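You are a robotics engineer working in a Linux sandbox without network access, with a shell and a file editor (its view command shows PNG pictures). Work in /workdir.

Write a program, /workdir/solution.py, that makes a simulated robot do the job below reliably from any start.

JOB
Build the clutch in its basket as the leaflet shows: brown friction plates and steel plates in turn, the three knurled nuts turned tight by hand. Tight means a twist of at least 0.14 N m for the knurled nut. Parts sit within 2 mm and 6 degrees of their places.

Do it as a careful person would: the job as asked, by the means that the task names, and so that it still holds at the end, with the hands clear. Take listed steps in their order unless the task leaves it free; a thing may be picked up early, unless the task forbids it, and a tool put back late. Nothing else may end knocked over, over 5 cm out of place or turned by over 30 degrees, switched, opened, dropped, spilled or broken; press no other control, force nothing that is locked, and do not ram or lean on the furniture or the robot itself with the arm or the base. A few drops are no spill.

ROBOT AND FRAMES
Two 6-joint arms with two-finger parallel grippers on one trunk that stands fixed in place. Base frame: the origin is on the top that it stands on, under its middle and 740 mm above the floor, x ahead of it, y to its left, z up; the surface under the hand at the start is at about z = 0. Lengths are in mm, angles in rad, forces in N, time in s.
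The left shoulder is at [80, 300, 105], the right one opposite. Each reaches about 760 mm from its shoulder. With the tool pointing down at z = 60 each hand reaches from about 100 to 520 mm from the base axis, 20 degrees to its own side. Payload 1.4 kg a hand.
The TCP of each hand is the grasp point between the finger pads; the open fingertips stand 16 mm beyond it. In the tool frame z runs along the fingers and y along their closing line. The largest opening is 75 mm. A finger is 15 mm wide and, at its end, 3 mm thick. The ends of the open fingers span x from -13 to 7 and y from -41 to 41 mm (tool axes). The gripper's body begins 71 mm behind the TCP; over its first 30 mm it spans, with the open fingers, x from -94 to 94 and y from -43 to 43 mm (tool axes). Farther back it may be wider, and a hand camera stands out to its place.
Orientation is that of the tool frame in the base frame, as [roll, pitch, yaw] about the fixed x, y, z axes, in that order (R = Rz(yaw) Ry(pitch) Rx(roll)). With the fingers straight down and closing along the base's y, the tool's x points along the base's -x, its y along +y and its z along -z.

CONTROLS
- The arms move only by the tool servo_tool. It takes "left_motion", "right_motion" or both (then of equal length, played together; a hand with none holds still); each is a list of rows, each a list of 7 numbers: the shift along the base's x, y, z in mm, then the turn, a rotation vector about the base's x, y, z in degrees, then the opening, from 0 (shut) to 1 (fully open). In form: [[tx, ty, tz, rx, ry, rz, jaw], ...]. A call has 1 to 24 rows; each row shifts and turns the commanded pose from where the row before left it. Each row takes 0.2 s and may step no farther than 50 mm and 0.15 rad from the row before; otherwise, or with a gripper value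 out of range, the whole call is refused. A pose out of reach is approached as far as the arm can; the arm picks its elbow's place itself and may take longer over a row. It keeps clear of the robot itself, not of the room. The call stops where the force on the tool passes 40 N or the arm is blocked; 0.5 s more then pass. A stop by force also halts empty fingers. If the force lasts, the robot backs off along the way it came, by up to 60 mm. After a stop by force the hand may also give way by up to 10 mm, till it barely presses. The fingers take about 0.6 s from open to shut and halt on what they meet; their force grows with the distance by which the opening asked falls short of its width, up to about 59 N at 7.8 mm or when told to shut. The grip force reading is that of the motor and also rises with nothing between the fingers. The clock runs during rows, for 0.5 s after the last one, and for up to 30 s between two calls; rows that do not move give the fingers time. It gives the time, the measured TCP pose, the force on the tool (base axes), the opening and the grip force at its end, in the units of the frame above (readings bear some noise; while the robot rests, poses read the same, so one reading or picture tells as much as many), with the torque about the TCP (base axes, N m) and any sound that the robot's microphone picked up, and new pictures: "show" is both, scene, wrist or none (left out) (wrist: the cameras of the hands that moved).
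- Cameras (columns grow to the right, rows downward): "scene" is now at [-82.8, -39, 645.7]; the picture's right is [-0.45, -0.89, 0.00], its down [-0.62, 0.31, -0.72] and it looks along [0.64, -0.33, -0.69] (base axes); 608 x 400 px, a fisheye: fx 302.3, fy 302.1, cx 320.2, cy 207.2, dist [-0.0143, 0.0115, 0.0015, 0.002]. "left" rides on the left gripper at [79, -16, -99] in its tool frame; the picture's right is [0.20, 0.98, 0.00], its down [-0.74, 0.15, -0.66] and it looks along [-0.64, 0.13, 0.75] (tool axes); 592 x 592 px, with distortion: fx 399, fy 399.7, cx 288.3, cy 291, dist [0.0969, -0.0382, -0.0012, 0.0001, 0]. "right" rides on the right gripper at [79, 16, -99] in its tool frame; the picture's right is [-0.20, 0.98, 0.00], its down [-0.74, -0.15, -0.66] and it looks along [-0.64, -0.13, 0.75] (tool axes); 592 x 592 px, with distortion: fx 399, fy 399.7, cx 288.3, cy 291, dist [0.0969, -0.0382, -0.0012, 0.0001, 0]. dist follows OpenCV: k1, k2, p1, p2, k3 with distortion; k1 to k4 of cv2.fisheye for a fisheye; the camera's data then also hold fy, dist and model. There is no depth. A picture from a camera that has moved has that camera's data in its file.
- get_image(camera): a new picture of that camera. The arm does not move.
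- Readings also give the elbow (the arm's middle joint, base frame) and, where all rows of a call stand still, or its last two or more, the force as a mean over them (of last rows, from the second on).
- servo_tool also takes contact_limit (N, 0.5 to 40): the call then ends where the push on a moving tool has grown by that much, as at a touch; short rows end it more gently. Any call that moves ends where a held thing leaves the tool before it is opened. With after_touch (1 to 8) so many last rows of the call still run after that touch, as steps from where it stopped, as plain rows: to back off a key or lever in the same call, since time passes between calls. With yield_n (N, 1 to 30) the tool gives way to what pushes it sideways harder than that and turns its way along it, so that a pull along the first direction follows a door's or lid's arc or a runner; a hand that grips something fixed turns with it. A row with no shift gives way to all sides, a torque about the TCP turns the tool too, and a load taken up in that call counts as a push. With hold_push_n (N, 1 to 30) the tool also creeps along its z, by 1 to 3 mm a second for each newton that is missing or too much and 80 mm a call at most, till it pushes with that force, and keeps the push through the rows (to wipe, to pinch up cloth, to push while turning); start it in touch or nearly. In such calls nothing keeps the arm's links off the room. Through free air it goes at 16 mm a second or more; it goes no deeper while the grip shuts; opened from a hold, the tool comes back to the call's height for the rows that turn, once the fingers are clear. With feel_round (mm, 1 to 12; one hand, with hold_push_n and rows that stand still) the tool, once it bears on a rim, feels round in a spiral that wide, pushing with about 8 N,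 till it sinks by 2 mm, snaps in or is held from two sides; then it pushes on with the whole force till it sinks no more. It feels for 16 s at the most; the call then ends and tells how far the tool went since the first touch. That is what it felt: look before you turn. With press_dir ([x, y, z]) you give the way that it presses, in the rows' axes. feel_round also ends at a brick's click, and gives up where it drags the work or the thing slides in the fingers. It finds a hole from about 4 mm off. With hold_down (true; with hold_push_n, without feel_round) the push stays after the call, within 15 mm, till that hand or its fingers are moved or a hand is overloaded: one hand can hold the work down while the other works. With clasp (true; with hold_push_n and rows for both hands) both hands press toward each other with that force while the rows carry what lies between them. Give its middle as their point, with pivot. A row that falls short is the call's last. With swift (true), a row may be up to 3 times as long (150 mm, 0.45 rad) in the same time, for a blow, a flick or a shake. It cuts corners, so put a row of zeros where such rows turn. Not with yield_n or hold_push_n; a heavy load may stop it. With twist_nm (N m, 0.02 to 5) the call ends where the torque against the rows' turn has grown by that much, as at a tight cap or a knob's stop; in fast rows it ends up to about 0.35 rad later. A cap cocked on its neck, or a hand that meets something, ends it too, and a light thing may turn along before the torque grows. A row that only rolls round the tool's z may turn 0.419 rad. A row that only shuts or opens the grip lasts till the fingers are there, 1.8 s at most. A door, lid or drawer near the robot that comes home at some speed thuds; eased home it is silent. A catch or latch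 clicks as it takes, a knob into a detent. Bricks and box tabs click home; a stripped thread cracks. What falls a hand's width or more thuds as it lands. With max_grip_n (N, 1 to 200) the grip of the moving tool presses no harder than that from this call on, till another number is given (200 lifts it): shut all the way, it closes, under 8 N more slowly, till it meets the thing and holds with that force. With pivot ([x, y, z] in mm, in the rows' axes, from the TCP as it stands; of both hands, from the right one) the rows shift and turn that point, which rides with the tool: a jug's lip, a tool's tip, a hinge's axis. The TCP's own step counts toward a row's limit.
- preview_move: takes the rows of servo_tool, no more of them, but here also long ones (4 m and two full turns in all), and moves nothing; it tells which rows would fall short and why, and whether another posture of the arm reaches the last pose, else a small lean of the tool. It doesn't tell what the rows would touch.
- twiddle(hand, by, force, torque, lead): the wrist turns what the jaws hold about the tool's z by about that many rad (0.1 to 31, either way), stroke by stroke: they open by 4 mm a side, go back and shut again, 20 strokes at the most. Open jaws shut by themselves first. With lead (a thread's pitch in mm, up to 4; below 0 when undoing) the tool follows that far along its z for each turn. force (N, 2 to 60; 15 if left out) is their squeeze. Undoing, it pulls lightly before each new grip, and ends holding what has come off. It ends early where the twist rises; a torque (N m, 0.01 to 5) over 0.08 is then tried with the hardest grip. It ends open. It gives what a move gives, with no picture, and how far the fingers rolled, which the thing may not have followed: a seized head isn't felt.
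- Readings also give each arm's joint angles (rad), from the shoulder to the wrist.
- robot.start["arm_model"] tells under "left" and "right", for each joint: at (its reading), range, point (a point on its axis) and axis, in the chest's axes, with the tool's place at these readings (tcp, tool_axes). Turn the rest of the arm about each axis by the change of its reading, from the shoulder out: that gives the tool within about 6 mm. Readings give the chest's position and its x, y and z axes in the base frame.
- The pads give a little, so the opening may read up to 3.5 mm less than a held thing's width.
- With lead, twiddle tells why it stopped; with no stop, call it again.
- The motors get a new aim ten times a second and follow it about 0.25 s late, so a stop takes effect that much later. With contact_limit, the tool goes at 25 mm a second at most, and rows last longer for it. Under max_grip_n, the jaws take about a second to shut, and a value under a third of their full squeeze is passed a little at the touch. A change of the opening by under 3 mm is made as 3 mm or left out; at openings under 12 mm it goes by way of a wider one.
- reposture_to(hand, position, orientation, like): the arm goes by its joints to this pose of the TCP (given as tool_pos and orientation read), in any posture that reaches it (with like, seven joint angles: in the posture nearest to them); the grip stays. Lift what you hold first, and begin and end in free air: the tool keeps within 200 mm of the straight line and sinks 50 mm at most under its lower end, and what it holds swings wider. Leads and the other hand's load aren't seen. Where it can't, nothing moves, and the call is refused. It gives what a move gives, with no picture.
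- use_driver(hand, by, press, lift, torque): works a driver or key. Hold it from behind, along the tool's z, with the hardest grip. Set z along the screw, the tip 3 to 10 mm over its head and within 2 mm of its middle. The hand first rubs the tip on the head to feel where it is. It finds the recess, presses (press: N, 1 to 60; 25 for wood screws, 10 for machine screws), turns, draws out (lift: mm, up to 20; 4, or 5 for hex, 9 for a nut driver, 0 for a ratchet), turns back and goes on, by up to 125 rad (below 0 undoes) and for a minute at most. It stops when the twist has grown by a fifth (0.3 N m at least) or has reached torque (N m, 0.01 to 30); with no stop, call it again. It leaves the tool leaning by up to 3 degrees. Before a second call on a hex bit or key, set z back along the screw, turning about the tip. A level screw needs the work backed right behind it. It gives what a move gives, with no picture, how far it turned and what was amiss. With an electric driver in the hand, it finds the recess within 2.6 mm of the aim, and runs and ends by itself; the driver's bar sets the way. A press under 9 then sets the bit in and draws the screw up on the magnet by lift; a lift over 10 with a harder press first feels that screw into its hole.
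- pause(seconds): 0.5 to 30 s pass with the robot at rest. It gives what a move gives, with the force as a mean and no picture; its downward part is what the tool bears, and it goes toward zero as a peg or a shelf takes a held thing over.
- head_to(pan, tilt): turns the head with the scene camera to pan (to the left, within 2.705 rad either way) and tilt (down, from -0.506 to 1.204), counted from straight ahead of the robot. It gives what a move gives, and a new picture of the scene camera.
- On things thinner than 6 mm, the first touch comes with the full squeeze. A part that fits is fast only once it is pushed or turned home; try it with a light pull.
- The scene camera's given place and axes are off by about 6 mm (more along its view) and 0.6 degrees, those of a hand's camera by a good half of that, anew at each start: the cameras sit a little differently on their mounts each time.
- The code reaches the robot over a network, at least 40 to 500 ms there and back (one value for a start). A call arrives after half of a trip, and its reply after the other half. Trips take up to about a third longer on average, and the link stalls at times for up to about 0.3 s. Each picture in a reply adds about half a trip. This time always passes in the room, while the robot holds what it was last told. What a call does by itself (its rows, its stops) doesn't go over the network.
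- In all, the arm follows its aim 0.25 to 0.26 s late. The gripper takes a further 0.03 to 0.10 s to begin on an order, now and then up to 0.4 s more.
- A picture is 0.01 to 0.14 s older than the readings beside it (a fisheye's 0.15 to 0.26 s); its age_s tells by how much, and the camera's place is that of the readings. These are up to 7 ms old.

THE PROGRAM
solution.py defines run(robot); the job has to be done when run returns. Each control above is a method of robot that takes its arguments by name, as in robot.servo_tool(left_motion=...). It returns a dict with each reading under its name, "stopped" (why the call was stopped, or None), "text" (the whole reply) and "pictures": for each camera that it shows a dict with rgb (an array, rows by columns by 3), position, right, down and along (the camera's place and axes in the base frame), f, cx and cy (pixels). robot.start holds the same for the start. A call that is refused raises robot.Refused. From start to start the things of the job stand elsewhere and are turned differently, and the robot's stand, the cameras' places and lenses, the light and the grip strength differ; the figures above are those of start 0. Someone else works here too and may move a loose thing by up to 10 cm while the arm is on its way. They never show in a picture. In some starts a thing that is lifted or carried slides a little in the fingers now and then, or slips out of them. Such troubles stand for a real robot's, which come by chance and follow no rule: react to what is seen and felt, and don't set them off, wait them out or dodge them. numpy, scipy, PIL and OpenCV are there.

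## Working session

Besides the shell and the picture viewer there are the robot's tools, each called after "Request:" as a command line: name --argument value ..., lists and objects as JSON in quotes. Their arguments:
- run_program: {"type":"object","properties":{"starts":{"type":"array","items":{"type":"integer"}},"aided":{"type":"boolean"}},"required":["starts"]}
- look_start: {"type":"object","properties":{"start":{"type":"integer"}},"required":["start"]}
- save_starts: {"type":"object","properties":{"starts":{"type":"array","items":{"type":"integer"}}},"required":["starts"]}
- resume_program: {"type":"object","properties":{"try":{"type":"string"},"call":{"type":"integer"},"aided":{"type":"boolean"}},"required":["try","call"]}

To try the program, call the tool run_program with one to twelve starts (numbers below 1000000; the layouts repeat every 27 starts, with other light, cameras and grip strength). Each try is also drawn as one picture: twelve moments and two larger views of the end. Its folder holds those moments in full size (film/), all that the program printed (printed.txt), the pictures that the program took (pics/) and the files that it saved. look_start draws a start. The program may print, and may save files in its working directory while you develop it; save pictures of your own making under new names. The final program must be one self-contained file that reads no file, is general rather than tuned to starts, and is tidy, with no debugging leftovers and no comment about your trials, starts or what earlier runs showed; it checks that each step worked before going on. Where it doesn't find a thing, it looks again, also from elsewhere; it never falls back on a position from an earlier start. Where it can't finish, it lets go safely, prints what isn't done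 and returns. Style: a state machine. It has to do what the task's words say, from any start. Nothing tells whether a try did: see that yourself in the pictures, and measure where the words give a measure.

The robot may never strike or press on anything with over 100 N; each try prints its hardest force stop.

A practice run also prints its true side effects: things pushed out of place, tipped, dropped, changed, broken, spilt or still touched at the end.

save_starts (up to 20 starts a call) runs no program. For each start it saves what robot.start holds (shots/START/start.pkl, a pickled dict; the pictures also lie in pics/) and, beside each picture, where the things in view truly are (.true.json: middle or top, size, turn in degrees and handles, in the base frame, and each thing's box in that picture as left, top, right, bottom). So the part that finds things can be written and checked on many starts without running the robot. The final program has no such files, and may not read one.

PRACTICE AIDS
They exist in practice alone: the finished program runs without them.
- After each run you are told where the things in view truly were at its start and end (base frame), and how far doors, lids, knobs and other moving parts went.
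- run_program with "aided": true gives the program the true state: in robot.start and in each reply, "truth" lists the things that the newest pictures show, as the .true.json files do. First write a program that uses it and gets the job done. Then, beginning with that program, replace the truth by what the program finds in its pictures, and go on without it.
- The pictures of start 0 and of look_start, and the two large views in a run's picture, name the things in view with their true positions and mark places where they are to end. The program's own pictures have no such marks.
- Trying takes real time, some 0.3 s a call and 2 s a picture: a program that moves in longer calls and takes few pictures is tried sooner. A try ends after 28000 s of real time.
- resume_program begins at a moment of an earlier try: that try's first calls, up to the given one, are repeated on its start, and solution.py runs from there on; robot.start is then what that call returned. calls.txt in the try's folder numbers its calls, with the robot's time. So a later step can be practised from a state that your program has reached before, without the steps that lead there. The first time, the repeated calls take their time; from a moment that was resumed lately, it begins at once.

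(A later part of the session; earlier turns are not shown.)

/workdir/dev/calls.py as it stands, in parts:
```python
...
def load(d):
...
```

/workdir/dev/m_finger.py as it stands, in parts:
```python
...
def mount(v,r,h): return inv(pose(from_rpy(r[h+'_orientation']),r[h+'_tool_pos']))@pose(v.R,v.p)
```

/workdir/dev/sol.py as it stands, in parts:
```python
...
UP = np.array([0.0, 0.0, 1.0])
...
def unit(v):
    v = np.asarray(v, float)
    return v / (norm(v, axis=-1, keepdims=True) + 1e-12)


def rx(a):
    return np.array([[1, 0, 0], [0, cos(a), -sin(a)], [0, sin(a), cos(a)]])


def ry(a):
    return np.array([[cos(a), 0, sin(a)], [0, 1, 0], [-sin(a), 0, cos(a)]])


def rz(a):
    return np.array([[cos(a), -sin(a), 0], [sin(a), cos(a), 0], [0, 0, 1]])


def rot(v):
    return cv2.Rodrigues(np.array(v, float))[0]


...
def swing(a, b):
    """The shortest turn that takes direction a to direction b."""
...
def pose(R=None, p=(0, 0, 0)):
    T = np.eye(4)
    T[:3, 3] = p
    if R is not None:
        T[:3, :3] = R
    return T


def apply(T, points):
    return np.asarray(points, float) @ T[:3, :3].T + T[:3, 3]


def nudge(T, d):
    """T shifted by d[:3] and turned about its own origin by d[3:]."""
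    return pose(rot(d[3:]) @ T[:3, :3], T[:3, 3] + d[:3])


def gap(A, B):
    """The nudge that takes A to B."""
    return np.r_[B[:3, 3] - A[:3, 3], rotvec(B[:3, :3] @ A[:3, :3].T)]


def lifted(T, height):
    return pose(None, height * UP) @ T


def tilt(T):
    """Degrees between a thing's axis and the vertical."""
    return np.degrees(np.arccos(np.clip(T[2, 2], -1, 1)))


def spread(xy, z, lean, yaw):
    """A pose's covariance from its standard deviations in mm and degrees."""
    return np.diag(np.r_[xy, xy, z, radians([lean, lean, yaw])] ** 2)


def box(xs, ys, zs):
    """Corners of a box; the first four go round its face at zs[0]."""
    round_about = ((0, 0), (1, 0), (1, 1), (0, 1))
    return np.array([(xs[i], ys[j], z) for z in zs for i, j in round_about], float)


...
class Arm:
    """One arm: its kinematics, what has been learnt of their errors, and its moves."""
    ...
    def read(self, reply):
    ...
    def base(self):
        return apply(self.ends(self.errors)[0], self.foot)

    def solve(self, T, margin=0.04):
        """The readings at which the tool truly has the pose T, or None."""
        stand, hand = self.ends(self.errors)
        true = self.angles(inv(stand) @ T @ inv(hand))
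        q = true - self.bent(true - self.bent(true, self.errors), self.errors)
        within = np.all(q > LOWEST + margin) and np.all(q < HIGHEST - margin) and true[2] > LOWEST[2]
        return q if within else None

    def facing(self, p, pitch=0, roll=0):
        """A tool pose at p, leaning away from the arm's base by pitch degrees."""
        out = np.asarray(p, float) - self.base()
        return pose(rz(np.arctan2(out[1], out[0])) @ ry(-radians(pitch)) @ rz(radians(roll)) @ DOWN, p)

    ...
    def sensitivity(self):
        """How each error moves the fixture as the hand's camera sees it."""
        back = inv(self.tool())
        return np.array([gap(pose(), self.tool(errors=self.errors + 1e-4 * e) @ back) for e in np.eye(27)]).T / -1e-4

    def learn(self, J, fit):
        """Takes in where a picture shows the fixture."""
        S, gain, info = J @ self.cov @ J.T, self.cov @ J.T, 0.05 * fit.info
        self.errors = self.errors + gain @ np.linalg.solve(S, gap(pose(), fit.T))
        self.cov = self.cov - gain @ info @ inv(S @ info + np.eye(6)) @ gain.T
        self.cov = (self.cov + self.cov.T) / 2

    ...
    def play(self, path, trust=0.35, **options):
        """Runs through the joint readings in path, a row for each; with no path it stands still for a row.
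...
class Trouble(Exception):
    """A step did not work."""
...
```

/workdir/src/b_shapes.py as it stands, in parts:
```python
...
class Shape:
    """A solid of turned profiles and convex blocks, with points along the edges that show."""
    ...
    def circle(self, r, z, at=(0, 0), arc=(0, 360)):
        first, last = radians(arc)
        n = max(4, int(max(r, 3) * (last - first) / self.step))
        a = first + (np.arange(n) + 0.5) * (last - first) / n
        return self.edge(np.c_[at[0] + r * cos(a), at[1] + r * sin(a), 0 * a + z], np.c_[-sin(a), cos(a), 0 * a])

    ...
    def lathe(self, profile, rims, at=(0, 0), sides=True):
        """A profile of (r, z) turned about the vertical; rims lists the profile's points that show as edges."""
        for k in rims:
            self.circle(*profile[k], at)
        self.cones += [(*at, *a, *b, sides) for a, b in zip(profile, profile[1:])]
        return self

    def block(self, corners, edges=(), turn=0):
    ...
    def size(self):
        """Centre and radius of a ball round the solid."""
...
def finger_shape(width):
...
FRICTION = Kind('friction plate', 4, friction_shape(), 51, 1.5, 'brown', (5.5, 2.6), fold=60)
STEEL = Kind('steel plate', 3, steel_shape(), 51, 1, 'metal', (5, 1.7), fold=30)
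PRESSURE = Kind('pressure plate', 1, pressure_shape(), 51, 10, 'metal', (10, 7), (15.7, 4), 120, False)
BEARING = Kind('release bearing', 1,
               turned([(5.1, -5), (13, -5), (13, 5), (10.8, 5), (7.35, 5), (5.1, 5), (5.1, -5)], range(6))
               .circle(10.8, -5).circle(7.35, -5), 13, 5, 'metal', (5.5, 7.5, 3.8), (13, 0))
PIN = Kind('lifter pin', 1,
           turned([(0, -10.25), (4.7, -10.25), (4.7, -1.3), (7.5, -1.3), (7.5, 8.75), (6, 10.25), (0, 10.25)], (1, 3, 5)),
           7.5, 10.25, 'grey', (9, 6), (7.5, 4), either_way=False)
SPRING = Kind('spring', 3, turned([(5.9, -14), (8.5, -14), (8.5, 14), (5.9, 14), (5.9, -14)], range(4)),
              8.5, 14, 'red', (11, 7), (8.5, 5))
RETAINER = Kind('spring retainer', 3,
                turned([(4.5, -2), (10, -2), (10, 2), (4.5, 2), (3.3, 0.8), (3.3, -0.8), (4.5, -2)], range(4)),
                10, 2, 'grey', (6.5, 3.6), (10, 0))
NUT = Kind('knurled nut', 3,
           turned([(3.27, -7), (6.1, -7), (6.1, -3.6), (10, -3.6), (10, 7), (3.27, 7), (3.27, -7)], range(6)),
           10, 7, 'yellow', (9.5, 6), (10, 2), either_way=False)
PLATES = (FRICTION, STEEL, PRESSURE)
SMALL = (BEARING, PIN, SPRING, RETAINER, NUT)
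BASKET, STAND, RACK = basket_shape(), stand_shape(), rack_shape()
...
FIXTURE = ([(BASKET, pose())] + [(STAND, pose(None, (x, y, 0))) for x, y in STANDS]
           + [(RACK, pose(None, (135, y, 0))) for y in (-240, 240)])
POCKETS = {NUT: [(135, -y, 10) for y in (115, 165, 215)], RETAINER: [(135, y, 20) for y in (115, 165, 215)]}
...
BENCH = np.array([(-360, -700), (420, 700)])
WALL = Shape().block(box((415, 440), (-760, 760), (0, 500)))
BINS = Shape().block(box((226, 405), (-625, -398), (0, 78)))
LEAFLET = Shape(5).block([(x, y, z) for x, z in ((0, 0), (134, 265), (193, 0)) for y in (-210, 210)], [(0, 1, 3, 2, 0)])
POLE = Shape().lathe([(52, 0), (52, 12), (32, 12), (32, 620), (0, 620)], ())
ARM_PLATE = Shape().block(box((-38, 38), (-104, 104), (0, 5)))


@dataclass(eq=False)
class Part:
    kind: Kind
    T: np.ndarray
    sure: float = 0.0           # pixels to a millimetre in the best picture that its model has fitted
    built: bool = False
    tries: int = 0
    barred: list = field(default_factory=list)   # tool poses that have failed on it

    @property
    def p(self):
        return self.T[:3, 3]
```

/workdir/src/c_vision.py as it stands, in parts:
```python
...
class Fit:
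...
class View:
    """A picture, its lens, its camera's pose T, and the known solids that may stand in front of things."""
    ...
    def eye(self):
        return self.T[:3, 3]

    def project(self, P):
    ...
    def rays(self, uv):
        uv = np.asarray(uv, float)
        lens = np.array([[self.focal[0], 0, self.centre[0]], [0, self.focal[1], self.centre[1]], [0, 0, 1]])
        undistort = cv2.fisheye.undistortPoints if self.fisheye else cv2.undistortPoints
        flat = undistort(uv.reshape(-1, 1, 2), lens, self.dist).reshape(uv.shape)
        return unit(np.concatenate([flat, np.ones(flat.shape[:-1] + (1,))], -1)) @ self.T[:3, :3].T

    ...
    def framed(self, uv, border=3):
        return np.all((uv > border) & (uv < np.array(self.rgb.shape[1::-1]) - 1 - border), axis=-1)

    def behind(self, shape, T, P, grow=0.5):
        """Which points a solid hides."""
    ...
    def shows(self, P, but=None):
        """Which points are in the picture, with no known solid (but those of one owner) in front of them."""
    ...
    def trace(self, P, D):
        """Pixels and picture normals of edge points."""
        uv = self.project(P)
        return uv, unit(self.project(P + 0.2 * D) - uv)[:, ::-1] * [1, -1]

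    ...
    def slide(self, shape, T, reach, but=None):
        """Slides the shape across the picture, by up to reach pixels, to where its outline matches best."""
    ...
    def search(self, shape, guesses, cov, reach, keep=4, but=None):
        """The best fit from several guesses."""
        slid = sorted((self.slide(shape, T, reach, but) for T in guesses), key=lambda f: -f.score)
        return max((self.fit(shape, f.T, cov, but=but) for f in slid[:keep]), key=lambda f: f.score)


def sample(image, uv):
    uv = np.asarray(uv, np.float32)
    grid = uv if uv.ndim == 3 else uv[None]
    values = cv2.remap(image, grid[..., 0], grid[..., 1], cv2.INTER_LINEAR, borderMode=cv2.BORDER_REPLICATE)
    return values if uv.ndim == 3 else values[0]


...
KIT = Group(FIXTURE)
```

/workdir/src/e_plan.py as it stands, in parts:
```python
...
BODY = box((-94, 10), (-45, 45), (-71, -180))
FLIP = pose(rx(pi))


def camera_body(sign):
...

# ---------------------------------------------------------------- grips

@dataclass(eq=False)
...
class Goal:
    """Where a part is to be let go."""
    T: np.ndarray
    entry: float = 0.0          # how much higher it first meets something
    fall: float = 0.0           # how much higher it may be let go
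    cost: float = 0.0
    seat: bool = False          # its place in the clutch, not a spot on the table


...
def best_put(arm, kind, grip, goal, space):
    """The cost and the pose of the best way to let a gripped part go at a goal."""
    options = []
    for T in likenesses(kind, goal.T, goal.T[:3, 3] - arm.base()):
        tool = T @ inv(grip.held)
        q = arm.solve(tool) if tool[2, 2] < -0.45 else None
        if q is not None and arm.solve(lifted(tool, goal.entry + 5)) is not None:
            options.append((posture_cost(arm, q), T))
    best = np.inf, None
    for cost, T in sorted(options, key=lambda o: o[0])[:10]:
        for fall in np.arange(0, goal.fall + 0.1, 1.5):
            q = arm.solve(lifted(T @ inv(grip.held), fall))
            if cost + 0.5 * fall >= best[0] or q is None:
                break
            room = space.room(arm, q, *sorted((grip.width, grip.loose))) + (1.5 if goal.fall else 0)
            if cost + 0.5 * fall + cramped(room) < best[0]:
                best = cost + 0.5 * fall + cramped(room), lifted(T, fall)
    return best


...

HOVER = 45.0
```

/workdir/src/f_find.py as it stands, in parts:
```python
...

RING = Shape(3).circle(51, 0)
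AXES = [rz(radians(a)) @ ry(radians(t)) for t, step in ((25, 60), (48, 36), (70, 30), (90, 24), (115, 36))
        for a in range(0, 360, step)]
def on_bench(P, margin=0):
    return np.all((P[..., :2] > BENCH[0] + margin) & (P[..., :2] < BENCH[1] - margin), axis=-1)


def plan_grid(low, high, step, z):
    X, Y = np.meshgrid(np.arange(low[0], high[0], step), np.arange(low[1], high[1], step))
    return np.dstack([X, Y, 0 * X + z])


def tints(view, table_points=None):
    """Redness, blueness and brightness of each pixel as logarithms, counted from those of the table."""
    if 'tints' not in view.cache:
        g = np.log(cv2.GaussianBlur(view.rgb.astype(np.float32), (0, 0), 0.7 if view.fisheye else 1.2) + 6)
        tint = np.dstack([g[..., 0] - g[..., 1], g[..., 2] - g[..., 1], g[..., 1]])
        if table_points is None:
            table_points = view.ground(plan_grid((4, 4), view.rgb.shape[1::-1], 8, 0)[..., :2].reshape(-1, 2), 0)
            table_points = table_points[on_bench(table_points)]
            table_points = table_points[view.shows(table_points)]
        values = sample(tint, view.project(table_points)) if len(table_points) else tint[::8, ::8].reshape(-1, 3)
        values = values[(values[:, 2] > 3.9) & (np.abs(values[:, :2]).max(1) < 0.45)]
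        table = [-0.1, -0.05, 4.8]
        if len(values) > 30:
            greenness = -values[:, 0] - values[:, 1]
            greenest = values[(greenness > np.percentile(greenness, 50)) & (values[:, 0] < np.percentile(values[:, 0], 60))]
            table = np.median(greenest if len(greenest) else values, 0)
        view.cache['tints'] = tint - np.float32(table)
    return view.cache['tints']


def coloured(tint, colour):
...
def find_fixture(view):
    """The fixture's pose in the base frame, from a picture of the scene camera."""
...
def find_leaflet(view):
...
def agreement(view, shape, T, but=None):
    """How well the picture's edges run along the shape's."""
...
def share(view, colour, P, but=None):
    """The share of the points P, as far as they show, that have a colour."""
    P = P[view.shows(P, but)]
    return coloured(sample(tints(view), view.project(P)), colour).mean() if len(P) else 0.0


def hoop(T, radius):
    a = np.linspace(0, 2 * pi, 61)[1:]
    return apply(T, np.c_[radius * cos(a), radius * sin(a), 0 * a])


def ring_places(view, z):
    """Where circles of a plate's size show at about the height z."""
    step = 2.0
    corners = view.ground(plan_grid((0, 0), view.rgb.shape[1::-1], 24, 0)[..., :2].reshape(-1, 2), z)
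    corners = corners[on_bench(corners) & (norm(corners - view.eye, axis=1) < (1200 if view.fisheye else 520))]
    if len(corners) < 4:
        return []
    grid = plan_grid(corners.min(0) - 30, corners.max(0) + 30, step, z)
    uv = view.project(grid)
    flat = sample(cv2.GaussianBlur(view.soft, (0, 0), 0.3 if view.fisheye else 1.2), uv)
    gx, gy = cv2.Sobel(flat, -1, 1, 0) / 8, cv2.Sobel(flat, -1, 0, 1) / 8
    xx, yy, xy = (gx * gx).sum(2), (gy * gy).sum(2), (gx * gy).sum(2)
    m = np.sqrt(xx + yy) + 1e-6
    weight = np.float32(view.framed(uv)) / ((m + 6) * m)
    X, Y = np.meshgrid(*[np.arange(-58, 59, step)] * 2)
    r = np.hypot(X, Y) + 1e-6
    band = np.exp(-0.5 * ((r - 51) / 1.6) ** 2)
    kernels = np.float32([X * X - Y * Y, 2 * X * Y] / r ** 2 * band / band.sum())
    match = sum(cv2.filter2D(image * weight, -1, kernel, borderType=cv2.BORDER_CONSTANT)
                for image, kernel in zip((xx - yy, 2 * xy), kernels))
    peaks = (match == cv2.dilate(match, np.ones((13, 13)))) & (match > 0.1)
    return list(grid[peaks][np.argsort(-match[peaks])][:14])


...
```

```bash
cd /workdir; python - <<'E'
import re
s=open('src/f_find.py').read()
# wrist-only part finding: drop the fisheye cases
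a=s.index('def ring_places'); 
s=s[:a]+'''def pixel_grid(view, step):
    return plan_grid((step / 2, step / 2), view.rgb.shape[1::-1], step, 0)[..., :2].reshape(-1, 2)


def ring_places(view, z):
    """Where circles of a plate's size show at about the height z."""
    step = 2.0
    corners = view.ground(pixel_grid(view, 24), z)
    corners = corners[on_bench(corners) & (norm(corners - view.eye, axis=1) < SIGHT)]
    if len(corners) < 4:
        return []
    grid = plan_grid(corners.min(0) - 50, corners.max(0) + 50, step, z)
    uv = view.project(grid)
    flat = sample(cv2.GaussianBlur(view.soft, (0, 0), 1.2), uv)
    gx, gy = cv2.Sobel(flat, -1, 1, 0) / 8, cv2.Sobel(flat, -1, 0, 1) / 8
    xx, yy, xy = (gx * gx).sum(2), (gy * gy).sum(2), (gx * gy).sum(2)
    m = np.sqrt(xx + yy) + 1e-6
    weight = np.float32(view.framed(uv)) / ((m + 6) * m)
    X, Y = np.meshgrid(*[np.arange(-58, 59, step)] * 2)
    r = np.hypot(X, Y) + 1e-6
    band = np.exp(-0.5 * ((r - 51) / 1.6) ** 2)
    kernels = np.float32([X * X - Y * Y, 2 * X * Y] / r ** 2 * band / band.sum())
    match = sum(cv2.filter2D(image * weight, -1, kernel, borderType=cv2.BORDER_CONSTANT)
                for image, kernel in zip((xx - yy, 2 * xy), kernels))
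    peaks = (match == cv2.dilate(match, np.ones((13, 13)))) & (match > 0.1)
    return list(grid[peaks][np.argsort(-match[peaks])][:10])


def rating(view, kind, fit, but=None):
    """The fit with its score cut down where the picture lacks the part's colour."""
    if fit.count < (80 if kind in PLATES else 30):
        return Fit(fit.T)
    if kind in PLATES:
        face = hoop(lifted(fit.T, -4 if kind is PRESSURE else kind.half), 45)
        brown = share(view, 'brown', face, but)
        colour = brown / 0.4 if kind is FRICTION else 1.3 - 2 * brown - 1.5 * share(view, 'table', face, but)
    else:
        skin = apply(fit.T, kind.shape.skin(2) * [0.85, 0.85, 0.9])
        colour = share(view, kind.colour, skin, but) / (0.75 if kind.colour in ('red', 'yellow') else 0.5)
    return Fit(fit.T, fit.score * np.clip(colour, 0, 1), fit.count, fit.info)


def plate_at(view, p, but=None):
    """The plate whose rim shows near the point p: its kind and its fit."""
    leans = [np.eye(3)] + [rot(rz(a) @ [0.2, 0, 0]) for a in np.arange(4) * pi / 2]
    rims = []
    for R in leans:
        rims.append(view.fit(RING, pose(R, p), spread(6, 8, 8, 1), sigmas=(5, 3, 2, 1), but=but))
        if rims[0].score > 0.6 or rims[0].count < 25:
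            break
    rim = max(rims, key=lambda f: f.score)
    if rim.score < 0.3 or rim.count < 25:
        return None, Fit(rim.T)
    if share(view, 'brown', hoop(rim.T, 45), but) > 0.25:
        kinds = [FRICTION]
    else:
        kinds = [PRESSURE, STEEL] if share(view, 'metal', hoop(rim.T, 30), but) > 0.6 else [STEEL, PRESSURE]
    found = []
    for kind in kinds:
        middle = pose(None, (0, 0, 4 if kind is PRESSURE else -kind.half))
        levels = [rim.T, pose(None, rim.T[:3, 3])] + ([rim.T @ pose(None, (0, 0, 6))] if kind is PRESSURE else [])
        turns = np.arange(0, kind.fold, 6 if kind is PRESSURE else 4)
        poses = sorted((T @ middle @ pose(rz(radians(a))) for T in levels for a in turns),
                       key=lambda T: -agreement(view, kind.shape, T, but))
        found += [(kind, rating(view, kind, view.fit(kind.shape, T, spread(5, 8, 6, 5), but=but), but)) for T in poses[:2]]
        if found[-1][1].score > 0.55:
            break
    return max(found, key=lambda f: f[1].score)


def blobs(view, colour):
    """Patches of a colour, of about a small part's size, that no known thing accounts for: middle pixel and mask."""
    mask = coloured(tints(view), colour)
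    v, u = np.nonzero(mask[::2, ::2])
    if not len(u):
        return []
    ground = view.ground(2 * np.c_[u, v], 2)
    free = on_bench(ground) & (norm(ground - view.eye, axis=1) < SIGHT)
    plain = colour in ('grey', 'metal')
    dark = tints(view)[2 * v, 2 * u, 2] < -0.7
    for owner, shape, T in view.solids:
        # A small part may lie on the fixture or on a plate; there only a clear colour tells it from them.
        bears = owner is KIT or (isinstance(owner, Part) and owner.kind in PLATES)
        if not bears or (plain and shape not in (STAND, RACK)):
            test = free & ~dark if bears and shape is not BASKET else free
            free[np.flatnonzero(test)[view.behind(shape, T, ground[test], 2.0)]] = False
    keep = np.zeros(mask[::2, ::2].shape, np.uint8)
    keep[v[free], u[free]] = 1
    mask = np.uint8(mask) & np.kron(keep, np.ones((2, 2), np.uint8))[:mask.shape[0], :mask.shape[1]]
    mask = cv2.morphologyEx(cv2.morphologyEx(mask, cv2.MORPH_CLOSE, np.ones((3, 3))), cv2.MORPH_OPEN, np.ones((5, 5)))
    count, labels, stats, middles = cv2.connectedComponentsWithStats(mask)
    found = []
    for k in range(1, count):
        area = stats[k, cv2.CC_STAT_AREA] / view.scale(view.ground(middles[k], 10)) ** 2
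        if (110 if plain else 70) < area < 1500 and view.framed(middles[k], 12):
            found.append((middles[k], labels == k))
    return found


def silhouette(view, kind, T):
    image = np.zeros(view.rgb.shape[:2], np.uint8)
    outline = cv2.convexHull(np.float32(view.project(apply(T, kind.shape.skin(2)))))
    return cv2.fillConvexPoly(image, np.int32(16 * outline), 1, shift=4) > 0


def resting(kind, R, level):
    """The height of the middle of a part that lies on a level with the turn R."""
    return level - (kind.shape.skin(2) @ R[2]).min()


def small_part_at(view, kinds, pixel, mask, levels):
    """The small part that a patch shows: its kind and its fit. levels lists for each kind what it could stand on."""
    def guess(kind, R, level):
        return pose(R, view.ground(pixel, resting(kind, R, level)))

    def rated(kind, fit):
        fit = rating(view, kind, fit)
        fit.score *= min(1.0, 0.35 + (silhouette(view, kind, fit.T) & mask).sum() / mask.sum() / 1.3)
        return kind, fit

    reach = int(9 * view.scale(view.ground(pixel, 10))) + 2
    found = [rated(kind, view.search(kind.shape, [guess(kind, R, level)], spread(5, 2, 2, 1), reach))
             for kind in kinds for level in levels[kind] for R in ([np.eye(3)] if kind.either_way else [np.eye(3), rx(pi)])]
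    best = max(found, key=lambda f: f[1].score)
    if best[1].score < 0.56:
        for kind in kinds:
            turns = [R for R in AXES if R[2, 2] > -0.1 or not kind.either_way]
            slid = [view.slide(kind.shape, guess(kind, R, levels[kind][0]), reach) for R in turns]
            for fit in sorted(slid, key=lambda f: -f.score)[:5]:
                kind, fit = rated(kind, view.fit(kind.shape, fit.T, spread(5, 3, 15, 15), sigmas=(4, 3, 2.5, 1.5, 1, 0.7)))
                if fit.score - 0.03 > best[1].score:
                    best = kind, fit
    return best
'''
s=s.replace("RING = Shape(3).circle(51, 0)\n","SIGHT = 440.0                   # how far a hand's camera makes out the parts\nRING = Shape(3).circle(51, 0)\n")
s=s.replace("view.ground(plan_grid((4, 4), view.rgb.shape[1::-1], 8, 0)[..., :2].reshape(-1, 2), 0)","view.ground(pixel_grid(view, 10), 0)")
open('src/f_find.py','w').write(s)

s=open('src/e_plan.py').read()
s=s.replace('''    entry: float = 0.0          # how much higher it first meets something
''','''    entry: float = 0.0          # how much higher it first meets something
    hover: float = HOVER        # how much higher it is clear of everything
''')
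s=s.replace("\n\nHOVER = 45.0\n","").replace("FLIP = pose(rx(pi))\n","FLIP = pose(rx(pi))\nHOVER = 45.0\n")
s=s.replace("arm.solve(lifted(tool, goal.entry + 5)) is not None","(not goal.seat or arm.solve(lifted(tool, goal.hover), 0.02) is not None)")
s=s.replace('''# ---------------------------------------------------------------- grips
''','''def viewpoints(arm, p, distance, rolls=(0, 45, -45, 90, -90)):
    """Joint readings at which the hand's camera sees p from that far, in front of the fingers; the best first."""
    sight = arm.mount[:3, :3] @ unit([0, -0.33, 1])
    found = []
    for pitch, roll in product((-24, -12, 0, 12, 24, 36), rolls):
        R = arm.facing(p, pitch, roll)[:3, :3]
        q = arm.solve(pose(R, p - R @ (arm.mount[:3, 3] + distance * sight)), 0.08)
        if q is not None:
            found.append((abs(pitch + 10) + abs(roll) / 5, q))
    return [q for _, q in sorted(found, key=lambda f: f[0])]


# ---------------------------------------------------------------- grips
''')
open('src/e_plan.py','w').write(s.rstrip('\n')+'\n')

s=open('src/b_shapes.py').read()
s=s.replace("ARM_PLATE = Shape().block(box((-38, 38), (-104, 104), (0, 5)))\n","ARM_PLATE = Shape().block(box((-38, 38), (-104, 104), (0, 5)))\nARM_COLUMN = Shape().lathe([(55, 0), (55, 430), (0, 430)], ())\n")
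open('src/b_shapes.py','w').write(s)
E
cat > src/g_world.py <<'E'


# ---------------------------------------------------------------- what is known of the bench

CELLS = plan_grid(BENCH[0] + 10, BENCH[1], 20, 4).reshape(-1, 3)
PALM = Shape().block(BODY)
FOUND = 0.42                    # the score at which a part's model counts as fitting


def lies_on(a, b):
    """Whether part a would be moved if part b were lifted."""
    if a is b or norm((a.p - b.p)[:2]) > a.kind.radius + b.kind.radius + 25:
        return False
    A, B = (apply(part.T, part.kind.shape.skin(2)) for part in (a, b))
    over, under = (P[cKDTree(Q[:, :2]).query(P[:, :2], distance_upper_bound=2.5)[0] < 9] for P, Q in ((A, B), (B, A)))
    if not len(over):
        return False
    if a.kind in SMALL and b.kind in PLATES and tilt(a.T) > 12:
        return over[:, 2].max() > under[:, 2].min()
    if b.kind in SMALL and a.kind in PLATES and tilt(b.T) > 12:
        return under[:, 2].max() <= over[:, 2].min()
    return over[:, 2].mean() > under[:, 2].mean()


class World:
    """The arms, the fixture and the parts, as the pictures have shown them."""

    def __init__(self, robot):
        self.robot = robot
        self.right, self.left = self.arms = Arm(robot, 'right'), Arm(robot, 'left')
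        self.parts, self.furniture = [], []
        self.load = self.held = None            # the part in the hand, and its pose in the tool frame
        self.seen = np.zeros(len(CELLS), bool)

    def loose(self, kind=None):
        return [p for p in self.parts if not p.built and p is not self.load and kind in (None, p.kind)]

    def solids(self, arm, but=None):
        """All that an arm has to keep clear of."""
        columns = [(ARM_COLUMN, pose(None, other.base() * [1, 1, 0])) for other in self.arms if other is not arm]
        parts = [(p.kind.shape, p.T) for p in self.parts if p is not but and p is not self.load]
        return FIXTURE + self.furniture + columns + parts

    def floor(self):
        """Points on all that lies or stands on the table."""
        solids = self.solids(None)
        return np.vstack([apply(T, shape.skin(4 if shape.size()[1] < 170 else 15)) for shape, T in solids])

    # -- the scene camera

    def find_bench(self):
        """Finds the fixture and the leaflet, turning the head where the first picture doesn't show them."""
        picture = self.robot.start['pictures']['scene']
        for pan in (-0.4, 0.1, -0.8, None):
            view = View(picture)
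            fit = find_fixture(view)
            if fit.score > 0.36 and fit.count > 500:
                break
            if pan is None:
                raise Trouble('the basket is not to be seen')
            picture = self.robot.head_to(pan=pan, tilt=0.9)['pictures']['scene']
        view.T = inv(fit.T) @ view.T
        stand = inv(pose(swing(fit.T[:3, 2], UP) @ fit.T[:3, :3], fit.T[:3, 3] * [1, 1, 0]))
        self.furniture = [(WALL, pose()), (BINS, pose()), (POLE, stand), (LEAFLET, find_leaflet(view).T)]
        for arm in self.arms:
            arm.stand = stand
            self.furniture.append((ARM_PLATE, stand @ pose(None, arm.foot * [1, 1, 0])))

    # -- the hands' cameras

    def find_mount(self, arm, picture):
        """Finds where the camera sits on the hand from where its picture shows the fingers."""
        view = View(picture)
        fit = view.search(finger_shape(arm.width), [arm.reading], spread(7, 7, 0.35, 0.35), 30)
        arm.mount = inv(fit.T if fit.score > 0.4 else arm.reading) @ view.T
        return fit.score > 0.4

    def stage(self, view, arm):
        """Gives a hand's picture its camera's true pose and the solids that stand in it."""
        tool = arm.tool()
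        if self.load:
            self.load.T = tool @ self.held
        view.T = tool @ arm.mount
        view.solids = [(arm, finger_shape(arm.width), tool), (arm, PALM, tool)]
        view.solids += [(KIT, shape, T) for shape, T in FIXTURE] + [(p, p.kind.shape, p.T) for p in self.parts]
        view.solids += [(self, shape, T) for shape, T in self.furniture]
        view.solids += [(self, ARM_COLUMN, pose(None, other.base() * [1, 1, 0])) for other in self.arms]

    def fixture_in(self, view, arm, cov):
        """Fits the fixture to a hand's picture, searching as widely as the arm's errors call for."""
        if not arm.calibrated:
            draws = np.random.default_rng(0).multivariate_normal(np.zeros(6), cov, 16)
            slid = sorted((view.slide(BASKET, nudge(pose(), d), 90, KIT) for d in draws), key=lambda f: -f.score)
            fits = [view.fit(KIT, f.T, cov, pose(), (6, 4, 4, 2.5, 1.5, 1, 0.7), KIT) for f in slid[:4]]
            return max(fits, key=lambda f: f.score)
        middle = view.ground(view.centre * [1, 0.7], 20)
        A = np.c_[np.eye(3), np.cross(np.eye(3), middle).T]
        doubt = np.sqrt(np.trace(A @ cov @ A.T)) * view.scale(middle)
        fit = view.fit(KIT, pose(), cov, but=KIT)
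        if fit.count and fit.score < 0.45:
            wider = view.fit(KIT, view.slide(KIT, pose(), int(3 * doubt) + 3, KIT).T, cov, pose(), but=KIT)
            fit = max(fit, wider, key=lambda f: f.score)
        return fit

    def look(self, arm):
        """Takes a picture with a hand's camera, and corrects the arm's errors by the fixture in it."""
        view = View(arm.play([], 0, show='wrist')['pictures'][arm.hand])
        for again in (True, False):
            self.stage(view, arm)
            J, cov, before = arm.sensitivity(), arm.cov, arm.tool()
            fit = self.fixture_in(view, arm, J @ cov @ J.T)
            if fit.score < 0.36 or fit.count < (100 if arm.calibrated else 500):
                return view
            arm.learn(J, fit)
            arm.calibrated = True
            if not again or norm(gap(before, arm.tool())[:3]) < 4:
                break
            arm.cov = cov
        self.stage(view, arm)
        return view

    def revisit(self, view, part):
        """Fits a known part anew, and forgets it if it is plainly not there."""
        kind, scale = part.kind, view.scale(part.p)
        shown = view.shows(apply(part.T, kind.shape.skin(4)), part).mean()
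        if shown < 0.4 or scale < view.focal[0] / SIGHT:
            return
        cov = spread(3, 2, 4, 4)
        fit = rating(view, kind, view.fit(kind.shape, part.T, cov, but=part), part)
        if fit.score < FOUND + 0.1:
            wider = rating(view, kind, view.search(kind.shape, [part.T], cov, int(7 * scale), but=part), part)
            fit = max(fit, wider, key=lambda f: f.score)
        closer = scale * shown > 1.25 * part.sure
        if fit.score > FOUND + (0.08 if closer and shown > 0.7 else 0):
            if scale * shown > 0.75 * part.sure:
                part.T, part.sure = fit.T, scale * shown
            part.view = view.given
        elif shown > 0.7 and (scale * shown > 0.6 * part.sure or fit.score < 0.15):
            self.parts.remove(part)
        view.solids = [s for s in view.solids if s[0] is not part] + [(part, kind.shape, part.T)] * (part in self.parts)

    def levels(self, view, kind, pixel, floor):
        """The heights that a small part could stand on where a pixel shows it."""
        found = [z for x, y, z in POCKETS.get(kind, ()) if norm(view.ground(pixel, z + kind.half)[:2] - (x, y)) < 9]
        for level in np.arange(0.0, 100, 2):
            below = floor[np.abs(floor[:, :2] - view.ground(pixel, level + kind.half)[:2]).max(1) < 5, 2]
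            top = below.max() if len(below) else 0.0
            if (abs(top - level) <= 1 or level == 0) and all(abs(min(top, level + 1) - z) > 1.5 for z in found):
                found.append(top if level else 0.0)
        return sorted(found)[:4]

    def discover(self, view):
        """Adds the parts that a picture shows and that are not known yet."""
        def add(kind, fit):
            if fit.score > FOUND and not any(p.kind is kind and norm(p.p - fit.T[:3, 3]) < 8 for p in self.parts):
                shown = view.shows(apply(fit.T, kind.shape.skin(4))).mean()
                self.parts.append(Part(kind, fit.T, view.scale(fit.T[:3, 3]) * shown, view.given))
                view.solids.append((self.parts[-1], kind.shape, fit.T))

        def wanted(kind):
            return sum(p.built for p in self.parts if p.kind is kind) < kind.count

        for p in ring_places(view, 14) if any(map(wanted, PLATES)) else []:
            known = any(part.kind in PLATES and norm((part.p - p)[:2]) < 25 for part in self.parts)
            if not known and norm(p[:2]) > 60:
                add(*plate_at(view, p))
        floor = self.floor()
        for colour, kinds in (('red', [SPRING]), ('yellow', [NUT]), ('metal', [BEARING, PIN, RETAINER])):
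            kinds = list(filter(wanted, kinds))
            for pixel, mask in blobs(view, colour) if kinds else []:
                near = floor[norm(np.cross(floor - view.eye, view.rays(pixel)), axis=1) < 25]
                add(*small_part_at(view, kinds, pixel, mask, {kind: self.levels(view, kind, pixel, near) for kind in kinds}))

    def perceive(self, arm):
        """Looks, and brings what is known of the loose parts up to date."""
        view = self.look(arm)
        for part in sorted(self.loose(), key=lambda p: -p.p[2]):
            self.revisit(view, part)
        self.discover(view)
        near = norm(CELLS - view.eye, axis=1) < SIGHT - 50
        near[near] = view.framed(view.project(CELLS[near]), 25)
        view.solids = [s for s in view.solids if s[1] not in (STAND, RACK, FRICTION.shape, STEEL.shape)]
        self.seen[near] |= view.shows(CELLS[near])
        return view

    def weigh(self, view, arm, grip):
        """Finds how the part lies in the fingers; tells whether it is there."""
        part, tool = self.load, arm.tool()
        frame = np.kron(np.eye(2), tool[:3, :3])
        sizes = [2, 1.2, 2, 3, 5, 3] if part.kind in PLATES else [2, 0.5, 2, 2, 6, 2]
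        cov = frame @ np.diag(np.r_[sizes[:3], radians(sizes[3:])] ** 2) @ frame.T
        fit = rating(view, part.kind, view.fit(part.kind.shape, part.T, cov, sigmas=(6, 4, 2.5, 1.5, 1, 0.7), but=part), part)
        if fit.score < 0.55:
            pad = pose(None, (0, 0, 12))
            guesses = [tool @ pad @ pose(ry(radians(a))) @ inv(pad) @ self.held for a in (0, -8, 8, -17, 17, -28, 28, -42, 42)]
            wider = rating(view, part.kind, view.search(part.kind.shape, guesses, cov, 28, but=part), part)
            fit = max(fit, wider, key=lambda f: f.score)
        if fit.score > 0.33:
            part.T, self.held = fit.T, inv(tool) @ fit.T
        return fit.score > 0.33
E
python - <<'E'
s=open('/workdir/src/b_shapes.py').read()
s=s.replace("""    built: bool = False
    tries""","""    view: np.ndarray = None     # the camera's pose in the last picture that showed it
    built: bool = False
    tries""")
open('/workdir/src/b_shapes.py','w').write(s)
E
```

```text
(no output)
```

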